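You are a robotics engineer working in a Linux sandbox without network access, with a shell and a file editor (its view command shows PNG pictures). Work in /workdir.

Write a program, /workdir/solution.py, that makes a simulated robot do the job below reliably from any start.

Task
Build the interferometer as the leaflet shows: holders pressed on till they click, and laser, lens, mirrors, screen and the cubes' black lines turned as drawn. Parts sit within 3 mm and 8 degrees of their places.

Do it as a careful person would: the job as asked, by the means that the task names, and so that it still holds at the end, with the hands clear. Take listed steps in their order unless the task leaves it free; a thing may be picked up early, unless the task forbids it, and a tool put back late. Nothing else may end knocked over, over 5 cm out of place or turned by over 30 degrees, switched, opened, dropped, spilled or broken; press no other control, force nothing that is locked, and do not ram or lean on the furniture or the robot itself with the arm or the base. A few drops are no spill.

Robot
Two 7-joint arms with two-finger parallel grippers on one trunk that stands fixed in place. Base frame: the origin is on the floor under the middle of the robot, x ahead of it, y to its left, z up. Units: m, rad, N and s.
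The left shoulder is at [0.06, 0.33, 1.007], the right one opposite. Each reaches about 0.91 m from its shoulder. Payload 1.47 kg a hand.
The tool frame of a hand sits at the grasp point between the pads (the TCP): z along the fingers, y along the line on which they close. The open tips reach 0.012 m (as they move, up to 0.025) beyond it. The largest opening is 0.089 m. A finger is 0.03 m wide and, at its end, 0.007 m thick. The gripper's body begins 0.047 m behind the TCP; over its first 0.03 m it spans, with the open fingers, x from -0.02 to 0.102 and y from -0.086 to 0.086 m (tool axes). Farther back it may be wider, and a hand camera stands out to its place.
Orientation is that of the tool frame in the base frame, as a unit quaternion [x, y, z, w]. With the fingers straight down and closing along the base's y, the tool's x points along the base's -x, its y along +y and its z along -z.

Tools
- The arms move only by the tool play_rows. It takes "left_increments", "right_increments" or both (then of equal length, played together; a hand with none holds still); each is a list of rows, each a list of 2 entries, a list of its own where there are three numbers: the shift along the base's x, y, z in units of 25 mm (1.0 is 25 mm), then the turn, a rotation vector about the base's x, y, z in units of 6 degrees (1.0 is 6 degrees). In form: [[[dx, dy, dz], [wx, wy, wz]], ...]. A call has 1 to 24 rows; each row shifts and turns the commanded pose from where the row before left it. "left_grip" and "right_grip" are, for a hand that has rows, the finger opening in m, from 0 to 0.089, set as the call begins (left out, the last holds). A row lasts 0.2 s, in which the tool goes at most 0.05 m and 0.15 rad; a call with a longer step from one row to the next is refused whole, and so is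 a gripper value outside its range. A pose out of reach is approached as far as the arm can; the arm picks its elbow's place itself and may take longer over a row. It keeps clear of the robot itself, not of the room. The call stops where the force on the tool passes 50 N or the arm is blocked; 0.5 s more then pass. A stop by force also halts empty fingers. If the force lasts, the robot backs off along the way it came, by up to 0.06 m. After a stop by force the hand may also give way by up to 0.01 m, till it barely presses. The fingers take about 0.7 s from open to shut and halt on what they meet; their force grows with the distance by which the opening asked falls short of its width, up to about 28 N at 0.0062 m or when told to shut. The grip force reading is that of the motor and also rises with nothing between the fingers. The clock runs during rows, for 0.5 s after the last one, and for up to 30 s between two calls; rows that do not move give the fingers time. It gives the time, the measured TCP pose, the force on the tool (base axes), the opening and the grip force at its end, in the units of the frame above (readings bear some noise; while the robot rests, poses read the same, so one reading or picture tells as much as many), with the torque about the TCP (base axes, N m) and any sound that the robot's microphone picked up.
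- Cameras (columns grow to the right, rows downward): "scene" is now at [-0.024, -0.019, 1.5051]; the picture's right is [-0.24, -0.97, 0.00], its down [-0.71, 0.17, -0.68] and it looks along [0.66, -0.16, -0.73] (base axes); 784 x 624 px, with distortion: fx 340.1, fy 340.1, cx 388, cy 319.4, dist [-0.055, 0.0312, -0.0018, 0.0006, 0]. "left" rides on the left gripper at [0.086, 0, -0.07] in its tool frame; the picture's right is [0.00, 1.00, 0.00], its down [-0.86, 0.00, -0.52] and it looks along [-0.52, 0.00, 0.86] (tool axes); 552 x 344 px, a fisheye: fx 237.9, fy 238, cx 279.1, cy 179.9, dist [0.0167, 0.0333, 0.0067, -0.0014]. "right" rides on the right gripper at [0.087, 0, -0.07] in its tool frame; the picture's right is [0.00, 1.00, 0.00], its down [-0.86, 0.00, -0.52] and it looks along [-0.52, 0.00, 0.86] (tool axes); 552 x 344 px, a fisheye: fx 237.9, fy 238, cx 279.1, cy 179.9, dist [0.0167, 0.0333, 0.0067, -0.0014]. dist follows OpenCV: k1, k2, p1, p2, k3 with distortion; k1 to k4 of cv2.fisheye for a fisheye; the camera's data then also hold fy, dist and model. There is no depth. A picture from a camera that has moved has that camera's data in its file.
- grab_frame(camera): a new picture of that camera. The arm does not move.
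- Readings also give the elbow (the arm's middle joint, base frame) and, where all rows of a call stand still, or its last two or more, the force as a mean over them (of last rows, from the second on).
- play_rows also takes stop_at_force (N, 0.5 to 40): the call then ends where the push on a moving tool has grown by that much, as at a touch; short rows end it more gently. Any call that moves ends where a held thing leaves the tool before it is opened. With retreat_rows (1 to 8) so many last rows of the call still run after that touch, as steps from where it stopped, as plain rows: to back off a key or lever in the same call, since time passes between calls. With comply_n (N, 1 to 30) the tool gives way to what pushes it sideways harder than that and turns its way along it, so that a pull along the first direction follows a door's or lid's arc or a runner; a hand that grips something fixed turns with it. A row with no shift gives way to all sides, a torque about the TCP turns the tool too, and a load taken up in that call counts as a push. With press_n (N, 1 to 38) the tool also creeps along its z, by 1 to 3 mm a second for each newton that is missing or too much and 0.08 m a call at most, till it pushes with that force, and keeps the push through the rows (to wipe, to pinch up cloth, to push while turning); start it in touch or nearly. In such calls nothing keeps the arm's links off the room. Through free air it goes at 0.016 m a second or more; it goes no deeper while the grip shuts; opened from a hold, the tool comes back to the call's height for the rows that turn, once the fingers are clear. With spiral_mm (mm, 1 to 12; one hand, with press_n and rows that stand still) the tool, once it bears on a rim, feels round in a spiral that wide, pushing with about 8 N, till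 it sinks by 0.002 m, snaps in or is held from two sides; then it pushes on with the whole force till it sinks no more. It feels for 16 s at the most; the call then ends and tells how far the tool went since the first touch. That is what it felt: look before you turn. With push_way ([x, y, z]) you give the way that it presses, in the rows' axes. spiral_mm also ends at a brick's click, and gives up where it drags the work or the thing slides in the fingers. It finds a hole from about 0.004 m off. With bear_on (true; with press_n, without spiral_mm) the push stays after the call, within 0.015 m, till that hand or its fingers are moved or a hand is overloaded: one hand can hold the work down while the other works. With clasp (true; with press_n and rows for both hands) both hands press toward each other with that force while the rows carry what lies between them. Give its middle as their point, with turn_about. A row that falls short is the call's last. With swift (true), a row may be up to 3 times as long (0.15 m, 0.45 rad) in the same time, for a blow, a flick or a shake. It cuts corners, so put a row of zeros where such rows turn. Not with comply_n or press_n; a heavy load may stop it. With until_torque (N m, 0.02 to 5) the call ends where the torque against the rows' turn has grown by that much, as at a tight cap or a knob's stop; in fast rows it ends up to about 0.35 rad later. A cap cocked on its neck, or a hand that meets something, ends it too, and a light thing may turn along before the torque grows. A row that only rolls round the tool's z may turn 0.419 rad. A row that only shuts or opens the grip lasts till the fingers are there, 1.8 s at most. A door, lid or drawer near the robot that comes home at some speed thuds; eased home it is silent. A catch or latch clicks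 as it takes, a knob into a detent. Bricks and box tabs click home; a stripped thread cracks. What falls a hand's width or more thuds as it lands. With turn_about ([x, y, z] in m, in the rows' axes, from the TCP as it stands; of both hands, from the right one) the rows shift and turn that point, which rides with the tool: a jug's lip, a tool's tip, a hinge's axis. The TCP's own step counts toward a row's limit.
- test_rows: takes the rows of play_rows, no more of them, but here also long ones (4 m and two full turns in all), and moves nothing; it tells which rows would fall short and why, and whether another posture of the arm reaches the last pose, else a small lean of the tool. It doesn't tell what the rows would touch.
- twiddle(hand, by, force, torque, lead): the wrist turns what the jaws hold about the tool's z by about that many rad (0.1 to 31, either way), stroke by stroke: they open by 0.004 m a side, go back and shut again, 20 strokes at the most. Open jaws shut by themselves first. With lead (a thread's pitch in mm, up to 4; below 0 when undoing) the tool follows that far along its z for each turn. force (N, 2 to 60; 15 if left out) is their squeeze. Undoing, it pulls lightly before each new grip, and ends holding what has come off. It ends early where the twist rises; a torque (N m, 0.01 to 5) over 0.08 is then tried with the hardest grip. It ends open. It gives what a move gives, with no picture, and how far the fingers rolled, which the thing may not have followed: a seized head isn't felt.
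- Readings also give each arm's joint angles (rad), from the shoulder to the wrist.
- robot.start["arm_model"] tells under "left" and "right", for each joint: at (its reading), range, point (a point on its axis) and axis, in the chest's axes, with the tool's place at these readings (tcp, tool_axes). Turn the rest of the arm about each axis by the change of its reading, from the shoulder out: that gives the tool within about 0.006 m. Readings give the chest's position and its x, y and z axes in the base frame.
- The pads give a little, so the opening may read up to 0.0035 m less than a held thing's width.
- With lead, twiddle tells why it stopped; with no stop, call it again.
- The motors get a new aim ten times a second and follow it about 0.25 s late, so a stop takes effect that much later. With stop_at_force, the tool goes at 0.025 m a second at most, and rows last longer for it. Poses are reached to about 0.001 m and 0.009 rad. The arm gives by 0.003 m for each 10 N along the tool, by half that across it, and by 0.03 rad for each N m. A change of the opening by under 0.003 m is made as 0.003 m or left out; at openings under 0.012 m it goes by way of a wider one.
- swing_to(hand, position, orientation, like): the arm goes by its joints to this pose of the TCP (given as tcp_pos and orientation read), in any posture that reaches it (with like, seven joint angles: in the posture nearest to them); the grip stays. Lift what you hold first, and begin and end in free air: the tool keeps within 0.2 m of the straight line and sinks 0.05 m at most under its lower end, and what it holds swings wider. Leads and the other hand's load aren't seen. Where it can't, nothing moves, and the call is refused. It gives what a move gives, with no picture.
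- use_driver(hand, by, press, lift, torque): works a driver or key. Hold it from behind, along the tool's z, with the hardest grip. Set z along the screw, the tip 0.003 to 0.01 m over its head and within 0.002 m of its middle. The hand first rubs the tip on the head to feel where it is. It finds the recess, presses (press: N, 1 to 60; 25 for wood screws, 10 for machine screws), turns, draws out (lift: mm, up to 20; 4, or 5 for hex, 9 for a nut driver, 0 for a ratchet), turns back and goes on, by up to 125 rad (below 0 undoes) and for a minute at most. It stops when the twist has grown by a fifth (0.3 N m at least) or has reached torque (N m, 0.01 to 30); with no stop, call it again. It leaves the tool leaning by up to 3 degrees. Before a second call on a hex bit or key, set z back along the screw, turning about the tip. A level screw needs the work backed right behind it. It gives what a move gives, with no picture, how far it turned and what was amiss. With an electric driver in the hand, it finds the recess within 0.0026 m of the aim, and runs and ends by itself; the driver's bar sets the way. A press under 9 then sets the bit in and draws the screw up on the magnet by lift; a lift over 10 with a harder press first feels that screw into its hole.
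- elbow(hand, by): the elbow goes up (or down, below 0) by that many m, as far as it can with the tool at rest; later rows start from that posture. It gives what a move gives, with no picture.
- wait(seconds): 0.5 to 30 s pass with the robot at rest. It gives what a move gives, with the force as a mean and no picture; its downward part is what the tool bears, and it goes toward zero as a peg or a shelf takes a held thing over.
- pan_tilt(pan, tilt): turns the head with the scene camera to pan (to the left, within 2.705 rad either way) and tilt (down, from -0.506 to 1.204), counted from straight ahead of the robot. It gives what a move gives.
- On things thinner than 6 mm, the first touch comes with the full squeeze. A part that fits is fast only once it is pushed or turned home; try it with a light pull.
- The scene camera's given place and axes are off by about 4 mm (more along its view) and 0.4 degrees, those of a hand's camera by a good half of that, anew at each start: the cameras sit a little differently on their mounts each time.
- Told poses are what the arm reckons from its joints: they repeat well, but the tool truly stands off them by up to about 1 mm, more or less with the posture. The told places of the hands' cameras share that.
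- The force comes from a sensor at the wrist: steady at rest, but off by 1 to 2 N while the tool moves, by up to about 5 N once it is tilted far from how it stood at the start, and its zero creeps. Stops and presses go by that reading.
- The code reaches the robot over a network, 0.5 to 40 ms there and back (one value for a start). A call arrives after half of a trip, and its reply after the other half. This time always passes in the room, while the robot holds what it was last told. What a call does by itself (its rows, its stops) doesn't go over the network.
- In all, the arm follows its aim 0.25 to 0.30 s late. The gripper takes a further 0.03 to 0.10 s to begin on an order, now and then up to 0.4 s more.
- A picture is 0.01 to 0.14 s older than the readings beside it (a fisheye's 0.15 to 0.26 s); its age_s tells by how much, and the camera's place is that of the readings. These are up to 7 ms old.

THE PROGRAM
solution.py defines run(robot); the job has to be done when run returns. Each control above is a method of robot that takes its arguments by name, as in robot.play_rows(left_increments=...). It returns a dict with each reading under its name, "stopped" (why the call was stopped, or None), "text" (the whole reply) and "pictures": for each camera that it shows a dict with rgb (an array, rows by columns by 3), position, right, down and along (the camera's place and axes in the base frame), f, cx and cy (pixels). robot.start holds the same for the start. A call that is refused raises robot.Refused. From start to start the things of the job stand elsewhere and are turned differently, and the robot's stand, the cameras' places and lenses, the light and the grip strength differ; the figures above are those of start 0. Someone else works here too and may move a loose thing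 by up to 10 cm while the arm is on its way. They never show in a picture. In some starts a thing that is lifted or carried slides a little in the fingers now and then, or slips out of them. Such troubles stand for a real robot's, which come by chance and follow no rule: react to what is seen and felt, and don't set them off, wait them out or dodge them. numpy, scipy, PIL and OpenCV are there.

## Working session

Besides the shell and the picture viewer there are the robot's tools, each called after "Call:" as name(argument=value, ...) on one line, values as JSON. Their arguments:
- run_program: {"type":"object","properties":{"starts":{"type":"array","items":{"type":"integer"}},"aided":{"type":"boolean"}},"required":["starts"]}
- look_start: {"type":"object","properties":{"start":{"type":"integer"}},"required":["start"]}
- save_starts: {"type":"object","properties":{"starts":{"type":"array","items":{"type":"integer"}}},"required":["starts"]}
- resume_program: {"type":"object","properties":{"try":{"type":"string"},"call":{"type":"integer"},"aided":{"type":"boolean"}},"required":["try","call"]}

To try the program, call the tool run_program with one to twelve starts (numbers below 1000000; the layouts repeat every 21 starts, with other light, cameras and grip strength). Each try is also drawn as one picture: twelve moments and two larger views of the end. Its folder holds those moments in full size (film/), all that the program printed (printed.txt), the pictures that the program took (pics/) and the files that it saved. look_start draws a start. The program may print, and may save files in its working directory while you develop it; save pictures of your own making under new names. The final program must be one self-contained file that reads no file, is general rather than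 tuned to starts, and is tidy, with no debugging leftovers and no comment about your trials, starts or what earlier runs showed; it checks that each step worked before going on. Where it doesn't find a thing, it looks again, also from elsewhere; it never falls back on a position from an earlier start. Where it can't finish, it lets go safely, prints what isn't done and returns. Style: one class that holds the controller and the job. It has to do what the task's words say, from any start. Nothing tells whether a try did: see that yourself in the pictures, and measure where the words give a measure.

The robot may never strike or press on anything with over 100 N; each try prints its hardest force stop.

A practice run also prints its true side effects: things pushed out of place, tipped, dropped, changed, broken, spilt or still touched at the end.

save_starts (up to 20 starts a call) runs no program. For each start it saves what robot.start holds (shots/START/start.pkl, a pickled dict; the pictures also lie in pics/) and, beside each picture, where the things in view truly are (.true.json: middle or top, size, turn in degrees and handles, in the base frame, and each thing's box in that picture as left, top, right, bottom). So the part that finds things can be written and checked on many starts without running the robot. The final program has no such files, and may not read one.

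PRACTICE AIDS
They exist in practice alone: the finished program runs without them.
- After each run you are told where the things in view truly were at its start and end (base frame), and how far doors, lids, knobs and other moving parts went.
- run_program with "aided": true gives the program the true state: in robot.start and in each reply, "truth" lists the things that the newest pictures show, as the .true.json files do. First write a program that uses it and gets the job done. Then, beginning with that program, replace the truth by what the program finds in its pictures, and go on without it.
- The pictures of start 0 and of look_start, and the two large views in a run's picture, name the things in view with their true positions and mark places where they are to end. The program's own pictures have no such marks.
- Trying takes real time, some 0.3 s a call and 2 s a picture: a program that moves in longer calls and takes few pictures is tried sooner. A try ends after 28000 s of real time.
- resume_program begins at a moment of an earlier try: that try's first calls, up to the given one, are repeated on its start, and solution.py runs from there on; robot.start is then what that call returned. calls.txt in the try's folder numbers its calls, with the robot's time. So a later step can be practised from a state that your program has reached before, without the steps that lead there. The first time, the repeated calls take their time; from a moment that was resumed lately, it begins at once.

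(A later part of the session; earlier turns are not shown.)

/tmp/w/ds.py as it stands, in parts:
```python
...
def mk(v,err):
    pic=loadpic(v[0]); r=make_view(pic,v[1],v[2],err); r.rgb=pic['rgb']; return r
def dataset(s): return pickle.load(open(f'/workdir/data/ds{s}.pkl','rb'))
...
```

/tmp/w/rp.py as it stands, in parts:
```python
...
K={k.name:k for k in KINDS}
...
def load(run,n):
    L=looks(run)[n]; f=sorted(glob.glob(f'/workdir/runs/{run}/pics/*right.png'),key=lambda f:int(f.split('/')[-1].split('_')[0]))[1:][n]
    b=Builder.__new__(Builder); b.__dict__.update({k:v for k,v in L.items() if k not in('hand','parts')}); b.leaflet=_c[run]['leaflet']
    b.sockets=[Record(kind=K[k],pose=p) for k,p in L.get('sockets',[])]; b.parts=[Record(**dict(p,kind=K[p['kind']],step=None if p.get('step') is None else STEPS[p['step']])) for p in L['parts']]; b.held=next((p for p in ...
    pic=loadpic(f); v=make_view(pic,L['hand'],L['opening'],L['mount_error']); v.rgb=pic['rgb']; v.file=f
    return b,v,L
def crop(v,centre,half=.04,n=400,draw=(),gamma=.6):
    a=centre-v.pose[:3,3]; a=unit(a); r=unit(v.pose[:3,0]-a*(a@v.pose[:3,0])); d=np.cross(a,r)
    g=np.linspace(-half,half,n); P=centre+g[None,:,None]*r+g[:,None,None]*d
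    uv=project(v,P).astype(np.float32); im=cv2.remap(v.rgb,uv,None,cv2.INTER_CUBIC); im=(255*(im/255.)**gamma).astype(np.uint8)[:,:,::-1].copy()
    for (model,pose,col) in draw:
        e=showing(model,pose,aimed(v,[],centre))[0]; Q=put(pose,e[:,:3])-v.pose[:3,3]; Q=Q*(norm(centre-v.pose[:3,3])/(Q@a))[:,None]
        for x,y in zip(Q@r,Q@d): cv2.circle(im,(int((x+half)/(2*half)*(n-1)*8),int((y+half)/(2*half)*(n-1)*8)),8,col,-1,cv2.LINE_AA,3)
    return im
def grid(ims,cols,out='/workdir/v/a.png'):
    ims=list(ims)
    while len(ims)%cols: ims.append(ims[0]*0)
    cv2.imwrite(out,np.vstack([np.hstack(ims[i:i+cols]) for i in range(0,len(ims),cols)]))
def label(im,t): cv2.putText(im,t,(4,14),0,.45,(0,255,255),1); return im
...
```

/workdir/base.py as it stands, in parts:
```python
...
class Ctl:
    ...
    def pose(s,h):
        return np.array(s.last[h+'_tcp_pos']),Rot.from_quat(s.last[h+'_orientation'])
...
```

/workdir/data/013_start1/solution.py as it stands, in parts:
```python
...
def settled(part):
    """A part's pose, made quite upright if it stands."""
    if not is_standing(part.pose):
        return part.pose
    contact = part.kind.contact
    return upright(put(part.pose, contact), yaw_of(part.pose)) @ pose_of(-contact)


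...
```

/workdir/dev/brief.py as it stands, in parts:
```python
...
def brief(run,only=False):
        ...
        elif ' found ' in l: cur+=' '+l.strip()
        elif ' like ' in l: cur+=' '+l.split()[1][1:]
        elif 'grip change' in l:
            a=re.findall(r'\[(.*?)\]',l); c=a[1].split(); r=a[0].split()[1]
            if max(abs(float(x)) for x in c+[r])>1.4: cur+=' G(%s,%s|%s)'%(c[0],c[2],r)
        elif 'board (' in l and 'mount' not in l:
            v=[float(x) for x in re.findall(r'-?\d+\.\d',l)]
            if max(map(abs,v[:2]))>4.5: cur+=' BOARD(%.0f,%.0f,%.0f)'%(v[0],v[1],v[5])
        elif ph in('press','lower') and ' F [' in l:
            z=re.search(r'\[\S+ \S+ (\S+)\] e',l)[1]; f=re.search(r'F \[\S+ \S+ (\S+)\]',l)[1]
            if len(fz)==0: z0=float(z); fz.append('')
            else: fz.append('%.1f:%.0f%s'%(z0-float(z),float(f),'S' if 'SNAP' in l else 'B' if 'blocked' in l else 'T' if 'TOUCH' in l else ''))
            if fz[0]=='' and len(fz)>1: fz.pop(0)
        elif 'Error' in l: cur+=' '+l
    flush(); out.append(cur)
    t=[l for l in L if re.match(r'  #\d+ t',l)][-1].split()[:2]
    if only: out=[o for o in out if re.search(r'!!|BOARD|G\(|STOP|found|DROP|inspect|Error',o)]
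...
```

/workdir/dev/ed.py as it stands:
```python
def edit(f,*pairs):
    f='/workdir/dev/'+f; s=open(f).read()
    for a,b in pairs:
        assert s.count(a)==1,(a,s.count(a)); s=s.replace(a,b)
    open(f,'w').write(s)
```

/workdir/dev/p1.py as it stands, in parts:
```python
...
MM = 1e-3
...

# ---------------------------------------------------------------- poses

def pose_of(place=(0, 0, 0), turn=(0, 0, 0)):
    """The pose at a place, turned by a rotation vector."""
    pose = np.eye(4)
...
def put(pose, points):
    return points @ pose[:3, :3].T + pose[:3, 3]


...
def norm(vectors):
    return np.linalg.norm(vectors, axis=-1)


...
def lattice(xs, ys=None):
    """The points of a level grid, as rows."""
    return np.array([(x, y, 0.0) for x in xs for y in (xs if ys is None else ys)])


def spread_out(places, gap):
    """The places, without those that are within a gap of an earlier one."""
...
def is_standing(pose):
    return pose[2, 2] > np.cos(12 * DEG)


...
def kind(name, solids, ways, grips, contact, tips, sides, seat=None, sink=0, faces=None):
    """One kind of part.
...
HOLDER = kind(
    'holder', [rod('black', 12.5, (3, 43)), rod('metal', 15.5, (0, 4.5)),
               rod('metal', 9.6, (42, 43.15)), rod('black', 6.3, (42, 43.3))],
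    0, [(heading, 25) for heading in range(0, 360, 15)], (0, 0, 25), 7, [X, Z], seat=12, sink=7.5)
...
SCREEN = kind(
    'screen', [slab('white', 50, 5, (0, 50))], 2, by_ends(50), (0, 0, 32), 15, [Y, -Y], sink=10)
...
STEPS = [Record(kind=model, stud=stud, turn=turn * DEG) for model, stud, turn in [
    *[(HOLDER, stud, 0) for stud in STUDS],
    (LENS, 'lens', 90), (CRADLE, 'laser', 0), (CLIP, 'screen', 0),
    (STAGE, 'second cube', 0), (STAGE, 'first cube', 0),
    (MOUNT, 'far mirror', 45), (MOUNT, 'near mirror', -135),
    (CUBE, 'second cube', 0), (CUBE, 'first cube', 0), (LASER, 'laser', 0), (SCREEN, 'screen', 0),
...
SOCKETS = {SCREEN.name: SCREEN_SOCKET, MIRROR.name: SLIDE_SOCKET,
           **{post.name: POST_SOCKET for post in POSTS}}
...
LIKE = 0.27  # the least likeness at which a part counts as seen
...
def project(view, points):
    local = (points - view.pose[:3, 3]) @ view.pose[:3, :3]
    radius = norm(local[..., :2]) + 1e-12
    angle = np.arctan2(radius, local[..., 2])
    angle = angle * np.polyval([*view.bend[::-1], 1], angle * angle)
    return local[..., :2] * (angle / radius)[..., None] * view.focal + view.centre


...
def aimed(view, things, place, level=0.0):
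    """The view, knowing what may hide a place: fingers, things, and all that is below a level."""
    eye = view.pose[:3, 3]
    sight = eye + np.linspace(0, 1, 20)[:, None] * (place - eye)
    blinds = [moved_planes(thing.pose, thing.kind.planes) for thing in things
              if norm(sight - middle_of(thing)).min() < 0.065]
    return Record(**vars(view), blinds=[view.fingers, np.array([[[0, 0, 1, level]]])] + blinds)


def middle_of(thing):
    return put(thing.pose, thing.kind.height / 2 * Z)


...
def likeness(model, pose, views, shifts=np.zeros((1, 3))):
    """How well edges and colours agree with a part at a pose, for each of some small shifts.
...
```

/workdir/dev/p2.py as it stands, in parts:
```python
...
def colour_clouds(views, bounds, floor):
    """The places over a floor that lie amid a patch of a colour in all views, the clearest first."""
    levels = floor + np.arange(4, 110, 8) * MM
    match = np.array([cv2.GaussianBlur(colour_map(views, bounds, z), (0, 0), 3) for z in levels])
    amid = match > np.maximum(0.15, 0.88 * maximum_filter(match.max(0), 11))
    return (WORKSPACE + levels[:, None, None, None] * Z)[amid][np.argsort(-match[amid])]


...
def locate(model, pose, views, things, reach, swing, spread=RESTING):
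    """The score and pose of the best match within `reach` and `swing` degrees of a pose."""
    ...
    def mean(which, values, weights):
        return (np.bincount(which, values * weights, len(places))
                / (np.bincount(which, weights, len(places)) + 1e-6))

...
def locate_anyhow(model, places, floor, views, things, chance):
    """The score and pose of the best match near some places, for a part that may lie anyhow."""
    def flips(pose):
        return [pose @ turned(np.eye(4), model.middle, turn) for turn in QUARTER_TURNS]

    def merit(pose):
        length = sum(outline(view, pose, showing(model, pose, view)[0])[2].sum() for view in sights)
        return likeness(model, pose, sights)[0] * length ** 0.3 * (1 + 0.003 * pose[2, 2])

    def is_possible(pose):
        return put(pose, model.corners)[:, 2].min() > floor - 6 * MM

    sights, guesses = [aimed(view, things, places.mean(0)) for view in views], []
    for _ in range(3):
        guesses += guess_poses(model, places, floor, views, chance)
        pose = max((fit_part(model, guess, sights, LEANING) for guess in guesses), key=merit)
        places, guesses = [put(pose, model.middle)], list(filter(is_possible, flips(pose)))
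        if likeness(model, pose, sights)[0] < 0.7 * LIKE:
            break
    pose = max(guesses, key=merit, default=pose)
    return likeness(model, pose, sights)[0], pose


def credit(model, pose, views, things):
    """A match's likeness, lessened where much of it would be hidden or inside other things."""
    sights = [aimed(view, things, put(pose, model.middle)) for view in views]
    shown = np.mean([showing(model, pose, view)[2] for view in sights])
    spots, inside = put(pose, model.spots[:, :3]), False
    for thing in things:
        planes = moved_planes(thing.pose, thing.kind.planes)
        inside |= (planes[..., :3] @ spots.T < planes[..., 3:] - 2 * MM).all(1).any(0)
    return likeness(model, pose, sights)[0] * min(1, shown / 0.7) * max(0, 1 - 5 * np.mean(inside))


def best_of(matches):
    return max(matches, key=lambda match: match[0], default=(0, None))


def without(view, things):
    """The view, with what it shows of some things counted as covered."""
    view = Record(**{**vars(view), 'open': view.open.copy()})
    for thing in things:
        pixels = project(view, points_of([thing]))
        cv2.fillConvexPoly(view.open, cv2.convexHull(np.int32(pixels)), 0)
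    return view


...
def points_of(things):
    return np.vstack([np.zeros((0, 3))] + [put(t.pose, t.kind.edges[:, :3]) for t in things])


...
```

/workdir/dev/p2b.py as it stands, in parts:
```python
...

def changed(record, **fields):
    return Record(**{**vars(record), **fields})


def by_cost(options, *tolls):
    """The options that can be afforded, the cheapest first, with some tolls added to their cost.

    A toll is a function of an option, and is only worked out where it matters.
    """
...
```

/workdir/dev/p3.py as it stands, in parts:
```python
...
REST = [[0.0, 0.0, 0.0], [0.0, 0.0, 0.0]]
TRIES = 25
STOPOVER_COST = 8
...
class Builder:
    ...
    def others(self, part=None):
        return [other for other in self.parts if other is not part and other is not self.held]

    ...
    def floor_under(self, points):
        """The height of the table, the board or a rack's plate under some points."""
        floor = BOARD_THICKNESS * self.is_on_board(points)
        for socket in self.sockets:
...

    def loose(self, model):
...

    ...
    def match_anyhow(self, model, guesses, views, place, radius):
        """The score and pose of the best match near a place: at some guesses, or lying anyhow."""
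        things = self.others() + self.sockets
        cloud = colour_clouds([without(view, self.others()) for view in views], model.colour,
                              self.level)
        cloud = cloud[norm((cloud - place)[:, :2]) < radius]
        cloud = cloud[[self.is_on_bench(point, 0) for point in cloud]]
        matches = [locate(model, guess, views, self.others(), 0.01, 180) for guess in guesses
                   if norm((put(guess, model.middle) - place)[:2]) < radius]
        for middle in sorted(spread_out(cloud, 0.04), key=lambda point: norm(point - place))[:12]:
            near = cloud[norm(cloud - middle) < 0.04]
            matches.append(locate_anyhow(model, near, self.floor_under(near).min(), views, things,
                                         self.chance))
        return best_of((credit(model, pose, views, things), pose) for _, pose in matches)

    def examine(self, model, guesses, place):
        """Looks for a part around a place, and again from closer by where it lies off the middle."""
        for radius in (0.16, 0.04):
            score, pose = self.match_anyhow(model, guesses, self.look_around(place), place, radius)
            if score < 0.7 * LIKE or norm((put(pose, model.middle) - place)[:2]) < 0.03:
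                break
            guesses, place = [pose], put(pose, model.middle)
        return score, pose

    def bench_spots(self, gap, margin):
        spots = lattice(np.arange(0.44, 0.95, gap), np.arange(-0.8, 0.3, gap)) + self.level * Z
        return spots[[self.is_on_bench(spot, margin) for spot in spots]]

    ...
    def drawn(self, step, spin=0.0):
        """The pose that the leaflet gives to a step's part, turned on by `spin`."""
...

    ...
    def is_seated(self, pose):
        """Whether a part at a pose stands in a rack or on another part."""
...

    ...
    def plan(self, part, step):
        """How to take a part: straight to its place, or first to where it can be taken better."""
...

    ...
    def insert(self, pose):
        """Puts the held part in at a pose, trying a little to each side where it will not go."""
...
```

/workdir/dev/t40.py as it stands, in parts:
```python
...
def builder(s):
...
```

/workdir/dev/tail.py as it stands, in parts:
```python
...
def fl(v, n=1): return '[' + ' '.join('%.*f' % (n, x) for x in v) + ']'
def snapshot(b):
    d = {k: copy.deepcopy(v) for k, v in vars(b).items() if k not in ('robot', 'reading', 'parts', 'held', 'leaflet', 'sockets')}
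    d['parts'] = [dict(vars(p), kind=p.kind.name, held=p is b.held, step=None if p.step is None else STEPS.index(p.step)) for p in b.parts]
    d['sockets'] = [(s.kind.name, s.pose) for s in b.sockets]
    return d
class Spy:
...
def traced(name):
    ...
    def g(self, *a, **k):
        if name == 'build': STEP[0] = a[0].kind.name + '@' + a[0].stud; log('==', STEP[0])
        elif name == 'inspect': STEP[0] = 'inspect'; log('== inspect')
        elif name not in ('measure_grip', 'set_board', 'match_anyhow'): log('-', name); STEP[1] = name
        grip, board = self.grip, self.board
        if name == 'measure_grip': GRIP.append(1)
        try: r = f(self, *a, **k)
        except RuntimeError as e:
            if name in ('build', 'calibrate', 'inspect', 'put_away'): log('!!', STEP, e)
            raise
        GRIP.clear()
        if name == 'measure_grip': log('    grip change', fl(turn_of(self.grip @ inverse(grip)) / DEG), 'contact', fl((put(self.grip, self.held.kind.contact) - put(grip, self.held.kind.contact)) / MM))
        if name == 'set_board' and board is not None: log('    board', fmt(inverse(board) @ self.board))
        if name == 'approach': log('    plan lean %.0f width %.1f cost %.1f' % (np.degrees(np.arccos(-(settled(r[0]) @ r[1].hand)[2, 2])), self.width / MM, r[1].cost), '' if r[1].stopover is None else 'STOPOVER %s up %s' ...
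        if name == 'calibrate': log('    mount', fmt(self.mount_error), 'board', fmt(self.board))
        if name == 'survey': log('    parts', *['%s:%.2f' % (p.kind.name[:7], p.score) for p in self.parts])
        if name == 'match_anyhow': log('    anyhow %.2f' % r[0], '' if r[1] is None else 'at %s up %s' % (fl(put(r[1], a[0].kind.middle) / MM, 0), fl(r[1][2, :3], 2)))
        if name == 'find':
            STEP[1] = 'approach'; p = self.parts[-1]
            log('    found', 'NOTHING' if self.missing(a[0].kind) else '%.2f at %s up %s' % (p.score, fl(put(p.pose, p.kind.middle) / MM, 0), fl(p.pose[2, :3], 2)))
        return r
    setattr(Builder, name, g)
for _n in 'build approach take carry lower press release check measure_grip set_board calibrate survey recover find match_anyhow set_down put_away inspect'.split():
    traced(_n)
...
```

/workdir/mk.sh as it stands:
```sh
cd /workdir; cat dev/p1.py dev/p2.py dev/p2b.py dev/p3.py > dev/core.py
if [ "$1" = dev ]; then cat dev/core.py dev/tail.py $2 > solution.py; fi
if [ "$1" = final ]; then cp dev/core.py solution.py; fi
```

View /workdir/v/a.png

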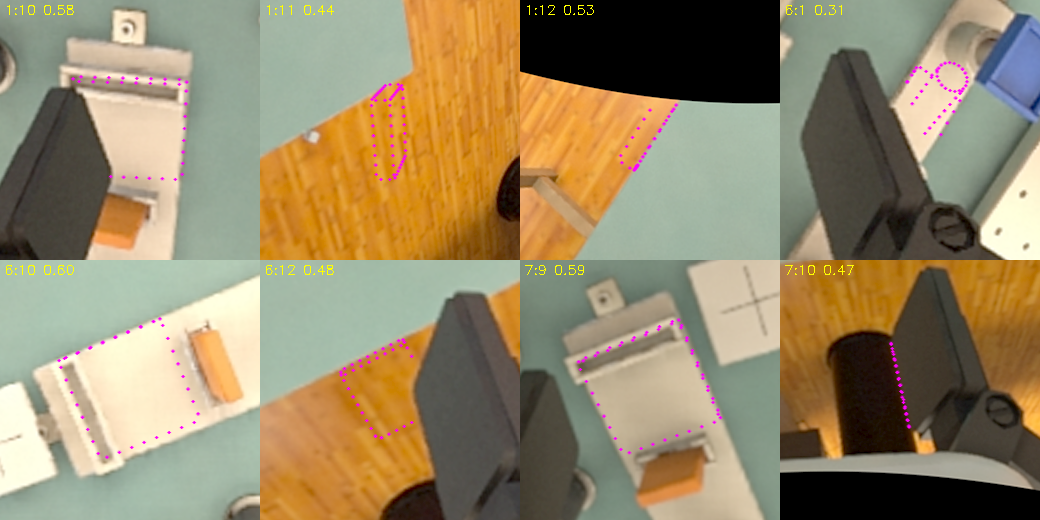

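```bash
cd /workdir && cat > /tmp/e3.py <<'EOF'
import sys,re; sys.path.insert(0,'/workdir/dev')
from ed import edit
edit('p2.py',
('''def without(view, things):
    """The view, with what it shows of some things counted as covered."""
    view = Record(**{**vars(view), 'open': view.open.copy()})
    for thing in things:
        pixels = project(view, points_of([thing]))
        cv2.fillConvexPoly(view.open, cv2.convexHull(np.int32(pixels)), 0)
    return view
''','''def masked(view, bench, things):
    """The view, with some things and all that is beyond the table's points counted as covered."""
    mask, pixels = np.zeros_like(view.open), project(view, bench)
    patches = [(pixels[norm(pixels - view.centre) < 400], 1)]
    for pixels, value in patches + [(project(view, points_of([thing])), 0) for thing in things]:
        if len(pixels):
            cv2.fillConvexPoly(mask, cv2.convexHull(np.int32(pixels)), value)
    return changed(view, open=view.open * mask)
'''),
('''    """A match's likeness, lessened where much of it would be hidden or inside other things."""
''','''    """A match's likeness, lessened where much of it would be hidden or inside other things.

    The screen is so plain that it resembles many a thing, and has to match all the better.
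    """
'''),
('''    return likeness(model, pose, sights)[0] * min(1, shown / 0.7) * max(0, 1 - 5 * np.mean(inside))
''','''    score = likeness(model, pose, sights)[0] ** (2.5 if model is SCREEN else 1)
    return score * min(1, shown / 0.7) * max(0, 1 - 5 * np.mean(inside))
'''),
('"""The score and pose of the best match near some places, for a part that may lie anyhow."""','"""The pose of the best match near some places, for a part that may lie anyhow."""'),
('''    pose = max(guesses, key=merit, default=pose)
    return likeness(model, pose, sights)[0], pose
''','''    return max(guesses, key=merit, default=pose)
'''))
edit('p2b.py',('''def changed(record, **fields):
    return Record(**{**vars(record), **fields})


''',''))
edit('p1.py',('''

# ---------------------------------------------------------------- poses
''','''

def changed(record, **fields):
    return Record(**{**vars(record), **fields})


# ---------------------------------------------------------------- poses
'''),
("    return Record(**vars(view), blinds=[","    return changed(view, blinds=["))
s=open('/workdir/dev/p3.py').read()
a=s.index("        things = self.others() + self.sockets\n"); b=s.index("    def examine(")
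s=s[:a]+'''        def rated(pose):
            return credit(model, pose, views, things), pose

        things, bench = self.others() + self.sockets, self.bench_spots(0.01, 0)
        cloud = colour_clouds([masked(view, bench, self.others()) for view in views], model.colour,
                              self.level)
        cloud = cloud[norm((cloud - place)[:, :2]) < radius]
        best = best_of(rated(locate(model, guess, views, self.others(), 0.01, 180)[1])
                       for guess in guesses if norm((put(guess, model.middle) - place)[:2]) < radius)
        for middle in sorted(spread_out(cloud, 0.04), key=lambda point: norm(point - place))[:16]:
            near = cloud[norm(cloud - middle) < 0.04]
            best = best_of([best, rated(locate_anyhow(
                model, near, self.floor_under(near).min(), views, things, self.chance))])
            if best[0] > 2 * LIKE:
                break
        return best

'''+s[b:]
s=s.replace("lattice(np.arange(0.44, 0.95, gap), np.arange(-0.8, 0.3, gap))","lattice(np.arange(0.38, 1.06, gap), np.arange(-0.85, 0.35, gap))")
open('/workdir/dev/p3.py','w').write(s)
EOF
python3 /tmp/e3.py && sh mk.sh && cat > dev/t42.py <<'EOF'
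# planner on the drop data set: each fallen part alone, with the earlier steps built
from t40 import *
def lean(H): return np.degrees(np.arccos(-H[2,2]))
def scene(s,i):
    D,b=builder(s); fits=pickle.load(open(f'/workdir/data/fit{s}.pkl','rb'))
    if i not in fits: return None
    for st,p in zip(STEPS[:7],b.loose(HOLDER)): p.pose=b.drawn(st); p.step=st
    steps=list(STEPS[7:])
    for j,d in enumerate(D['drops'][:i+1]):
        m=K[d['kind']]; st=next(x for x in steps if x.kind is m); steps=[x for x in steps if x is not st]
        own=min(b.loose(m),key=lambda p:norm((p.pose[:3,3]-d['place'])[:2]))
        if j<i: own.pose=b.drawn(st); own.step=st
        else: own.pose=fits[i][1]
    return b,own,st
if __name__=='__main__':
  for s in map(int,sys.argv[1:]):
    for i in range(13):
        r=scene(s,i)
        if not r: continue
        b,part,st=r; t=time.time(); out='%d:%d %s t%.0f r%.2f'%(s,i,part.kind.name[:9],np.degrees(np.arccos(part.pose[2,2])),norm((middle_of(part)-b.shoulder)[:2]))
        for _ in range(5):
            h=b.plan(part,st)
            if not h: out+=' NONE'; break
            out+=' [c%.0f w%.0f%s L%.0f'%(h.cost,h.width/MM,'n' if h.opening-h.width<.01 else '',lean(part.pose@h.hand))
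            if h.stopover is None: out+='>%.0f]'%lean(h.hand); break
            out+='>%.0f %s]'%(lean(h.stopover@h.hand),'sock' if b.is_seated(h.stopover) else 'up' if is_standing(h.stopover) else 'lie'); part.pose=h.stopover
        print(out,'%.0fs'%(time.time()-t),flush=True)
EOF
export OMP_NUM_THREADS=1 OPENBLAS_NUM_THREADS=1; cd dev; (timeout 400 python3 t42.py 1 2 3 4 > /tmp/o1 2>&1 &) ; timeout 400 python3 t42.py 6 7 8 10 > /tmp/o2 2>&1; cat /tmp/o1 /tmp/o2
```

```text
1:0 lens post t89 r0.69 NONE 2s
1:1 laser cra t82 r0.78 [c7 w58 L64>18] 0s
1:2 screen cl t82 r0.69 [c21 w58 L16>6 lie] [c17 w58 L24>66 sock] [c4 w58 L25>25] 14s
1:3 cube tabl t79 r0.79 NONE 1s
1:4 cube tabl t77 r0.62 [c6 w33 L23>54] 0s
1:6 kinematic t67 r0.78 NONE 1s
1:9 laser t90 r0.48 [c17 w25 L1>0 lie] [c16 w60 L66>24 up] [c0 w60 L0>0] 2s
1:10 screen t90 r0.81 [c30 w50 L28>30 lie] [c22 w50 L60>30 up] [c4 w50 L13>13] 1s
1:11 mirror sl t80 r0.64 [c14 w32 L38>42 up] [c1 w32 L0>0] 0s
1:12 mirror sl t91 r0.71 [c26 w32 L11>12 lie] [c17 w36 L0>0 lie] [c15 w32 L60>30 up] [c0 w32 L0>0] 19s
2:0 lens post t79 r0.75 NONE 1s
2:1 laser cra t76 r0.81 NONE 1s
2:2 screen cl t90 r0.71 [c18 w13 L6>6 lie] [c17 w58 L24>66 sock] [c3 w58 L20>20] 13s
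2:3 cube tabl t75 r0.68 NONE 2s
2:4 kinematic t78 r0.80 [c20 w33 L36>41 lie] [c13 w33 L7>66 sock] [c4 w40 L8>8] 6s
2:5 beam spli t92 r0.54 NONE 1s
2:6 laser t90 r0.54 [c19 w60 L6>6 lie] [c17 w60 L24>66 up] [c0 w18 L0>0] 1s
2:7 screen t86 r0.65 [c27 w50n L5>6 lie] [c17 w50 L60>30 up] [c1 w50 L10>10] 2s
2:8 mirror sl t89 r0.62 [c17 w36 L1>0 lie] [c15 w32 L60>30 up] [c0 w32 L0>0] 1s
2:9 mirror sl t81 r0.61 [c35 w36 L61>30 lie] [c23 w36 L30>60 lie] [c15 w32 L60>30 up] [c1 w32 L0>0] 18s
3:0 lens post t85 r0.69 [c17 w34 L34>36 lie] [c6 w34 L60>30] 0s
3:1 laser cra t116 r1.00 NONE 1s
3:2 screen cl t88 r0.71 [c21 w58 L22>66 sock] [c3 w58 L23>23] 1s
3:3 cube tabl t83 r0.80 NONE 1s
3:4 cube tabl t180 r0.61 [c15 w13 L42>61 lie] [c4 w33 L35>42] 2s
3:5 kinematic t90 r0.96 NONE 0s
3:6 kinematic t92 r0.71 [c12 w13 L8>4 lie] [c8 w40 L22>66] 1s
3:9 laser t180 r0.55 [c25 w18 L48>42 lie] [c13 w18 L24>66 up] [c0 w60 L0>0] 3s
6:0 lens post t88 r0.64 NONE 1s
6:1 laser cra t82 r0.83 NONE 1s
6:2 screen cl t84 r0.64 [c23 w60 L26>18 lie] [c14 w58 L60>30 sock] [c2 w58 L15>15] 11s
6:3 cube tabl t84 r0.82 [c19 w33 L54>47 lie] [c4 w33 L53>24] 1s
6:4 cube tabl t179 r0.55 [c15 w13 L41>61 lie] [c4 w33 L23>54] 1s
6:5 kinematic t71 r0.78 [c13 w13 L20>17 lie] [c7 w40 L39>36] 1s
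6:6 kinematic t89 r0.68 NONE 1s
6:9 laser t91 r0.48 [c17 w60 L61>30 up] [c1 w18 L0>0] 0s
6:10 screen t86 r0.76 [c23 w50 L20>24 lie] [c17 w50 L60>30 up] [c4 w50 L13>13] 2s
6:11 mirror sl t88 r0.63 NONE 18s
6:12 mirror sl t86 r0.71 [c14 w32 L62>24 up] [c0 w32 L0>0] 0s
7:0 lens post t43 r0.73 [c14 w13 L27>36 lie] [c6 w34 L60>30] 2s
7:1 laser cra t82 r0.85 NONE 1s
7:2 screen cl t89 r0.71 [c12 w60 L12>12 lie] [c10 w58 L54>36] 1s
7:3 cube tabl t77 r0.90 NONE 1s
7:5 kinematic t71 r0.77 [c20 w13n L24>24 lie] [c8 w40 L49>24] 1s
7:8 laser t0 r0.49 [c0 w60 L0>0] 0s
7:9 screen t88 r0.76 NONE 0s
7:10 mirror sl t87 r0.56 [c19 w36 L5>0 lie] [c15 w32 L60>30 up] [c1 w32 L2>2] 3s
7:11 mirror sl t73 r0.58 [c12 w32 L43>30 up] [c1 w32 L0>0] 1s
8:0 lens post t82 r0.70 NONE 0s
8:1 laser cra t82 r0.93 NONE 1s
8:2 screen cl t86 r0.62 [c23 w58n L27>60 sock] [c3 w58 L25>25] 1s
8:3 cube tabl t77 r0.81 [c15 w33 L31>31 lie] [c5 w33 L17>60] 1s
8:4 cube tabl t76 r0.59 [c4 w33 L46>30] 0s
8:5 kinematic t72 r0.70 NONE 1s
8:6 kinematic t90 r0.70 NONE 1s
8:9 laser t178 r0.48 [c21 w18 L54>36 lie] [c16 w18 L24>66 up] [c0 w60 L0>0] 2s
8:10 screen t90 r0.80 [c31 w50 L30>30 lie] [c19 w50 L0>0 lie] [c17 w50 L60>30 up] [c3 w50 L18>18] 6s
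8:11 mirror sl t87 r0.78 [c29 w36 L42>42 lie] [c23 w36 L30>60 lie] [c15 w32 L60>30 up] [c1 w32 L2>2] 4s
8:12 mirror sl t89 r0.61 [c25 w36 L31>60 lie] [c15 w32 L60>30 up] [c0 w32 L0>0] 1s
10:0 lens post t93 r0.75 NONE 1s
10:1 laser cra t78 r0.81 NONE 1s
10:2 screen cl t92 r0.63 [c21 w60 L6>12 lie] [c14 w58 L60>30 sock] [c1 w58 L5>5] 5s
10:3 cube tabl t80 r0.87 NONE 1s
10:4 cube tabl t77 r0.61 [c5 w33 L41>36] 0s
10:5 kinematic t70 r0.75 [c6 w40 L53>18] 0s
10:6 kinematic t85 r0.70 [c24 w40n L50>44 lie] [c7 w40 L22>66] 1s
10:7 beam spli t178 r0.45 [c22 w25 L25>66 lie] [c15 w25 L24>66 up] [c0 w25 L0>0] 3s
10:8 beam spli t179 r0.54 NONE 2s
10:9 laser t88 r0.43 [c17 w60 L58>30 up] [c0 w60 L0>0] 0s
10:10 screen t90 r0.74 [c30 w50 L18>18 lie] [c19 w50 L0>0 lie] [c17 w50 L60>30 up] [c1 w50 L5>5] 6s
10:11 mirror sl t1 r0.60 [c0 w32 L1>0] 0s
10:12 mirror sl t89 r0.55 [c31 w36 L63>30 lie] [c23 w36 L30>60 lie] [c15 w32 L60>30 up] [c0 w32 L0>0] 21s
```

```bash
cd /workdir/dev && export OMP_NUM_THREADS=1 OPENBLAS_NUM_THREADS=1; cat > t43.py <<'EOF'
from ds import *
ims=[]
for a in sys.argv[1:]:
    s,i=map(int,a.split(':')); D=dataset(s); d=D['drops'][i]
    v=mk(d['views'][6],D['err']); ims.append(label(crop(v,np.array(d['true'][:3]),.085,250,[]),a))
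grid(ims,5)
EOF
python3 t43.py 1:0 1:3 1:6 2:0 2:1 2:3 2:5 3:3 6:0 6:1 6:6 6:11 7:1 7:9 8:0 8:5 8:6 10:0 10:1 10:8
```

```text
(no output)
```

View /workdir/v/a.png

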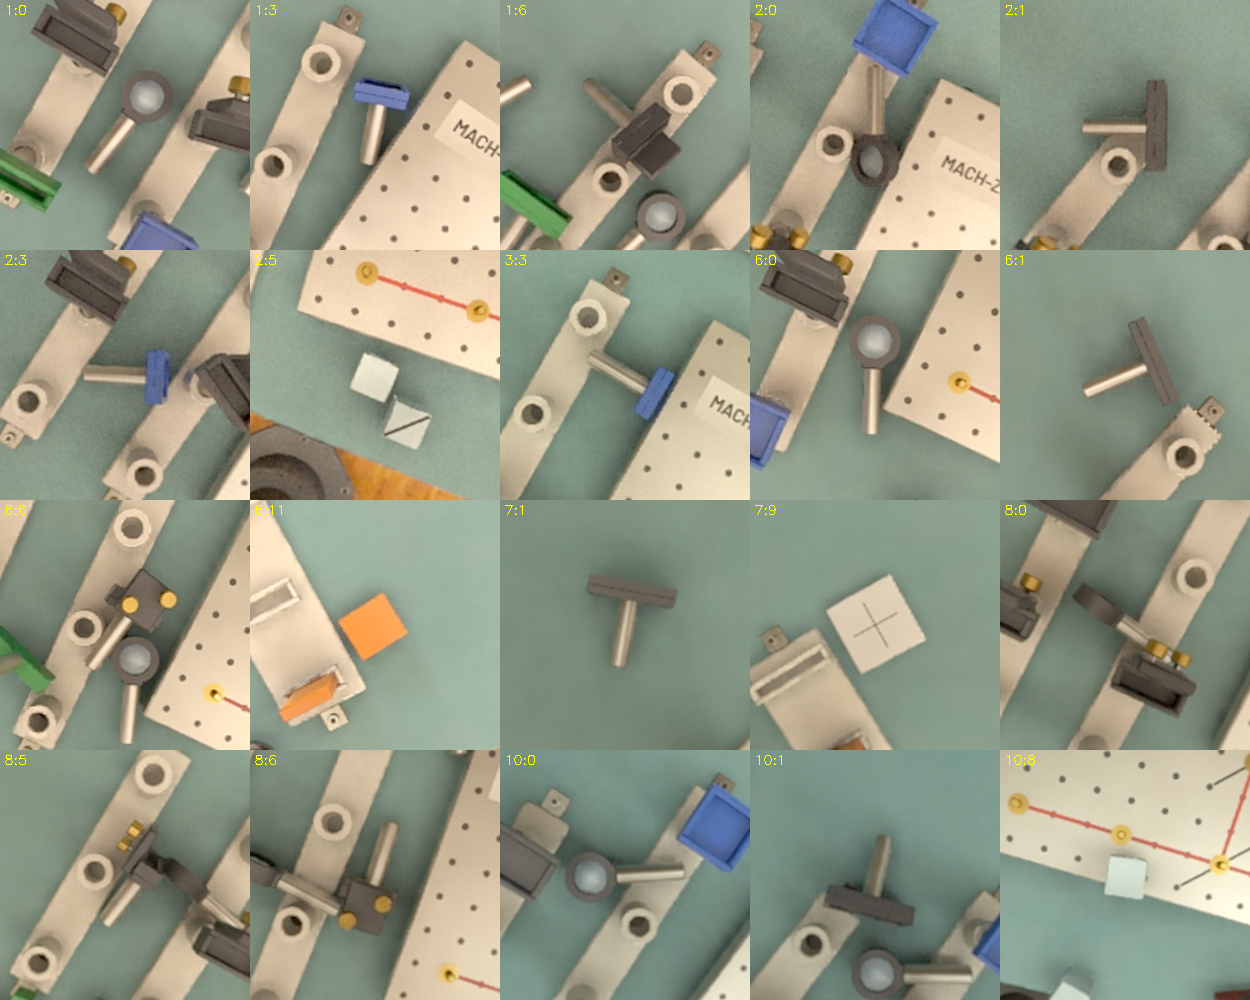

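```bash
cd /workdir && cat > /tmp/e4.py <<'EOF'
import sys,re; sys.path.insert(0,'/workdir/dev')
from ed import edit
edit('tail.py',
("'held', 'leaflet', 'sockets')}","'held', 'leaflet', 'sockets', 'lost') and not callable(v)}"),
("    d['sockets'] = [(s.kind.name, s.pose) for s in b.sockets]\n","    d['sockets'] = [(next(n for n in SOCKETS if SOCKETS[n] is s.kind), s.pose) for s in b.sockets]\n    d['lost'] = [(p.kind.name, p.pose) for p in b.lost]\n"),
("""(np.degrees(np.arccos(-(settled(r[0]) @ r[1].hand)[2, 2])), self.width / MM, r[1].cost), '' if r[1].stopover is None else 'STOPOVER %s up %s' % (fl(r[1].stopover[:3, 3] / MM, 0), fl(r[1].stopover[2, :3], 2)))""",
"""(np.degrees(np.arccos(-(settled(r) @ self.hold.hand)[2, 2])), self.hold.width / MM, self.hold.cost), '' if self.hold.stopover is None else 'STOPOVER w%.0f %s up %s' % (self.hold.width / MM, fl(self.hold.stopover[:3, 3] / MM, 0), fl(self.hold.stopover[2, :3], 1)))"""),
("put(r[1], a[0].kind.middle)","put(r[1], a[0].middle)"),
("carry lower press release","carry insert centre release"))
edit('brief.py',("ph in('press','lower')","ph in('insert',)"))
edit('rp.py',("Record(kind=K[k],pose=p) for k,p in L.get('sockets',[])];","Record(kind=SOCKETS[k],pose=p) for k,p in L.get('sockets',[])]; b.lost=[Record(kind=K[k],pose=p) for k,p in L.get('lost',[])];"))
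edit('p3.py',("TRIES = 25","TRIES = 25"))
EOF
python3 /tmp/e4.py && echo "TRIES = 9" > dev/h_few.py && sh mk.sh dev dev/h_few.py && python3 -c "import ast;ast.parse(open('solution.py').read())"
```

```text
(no output)
```

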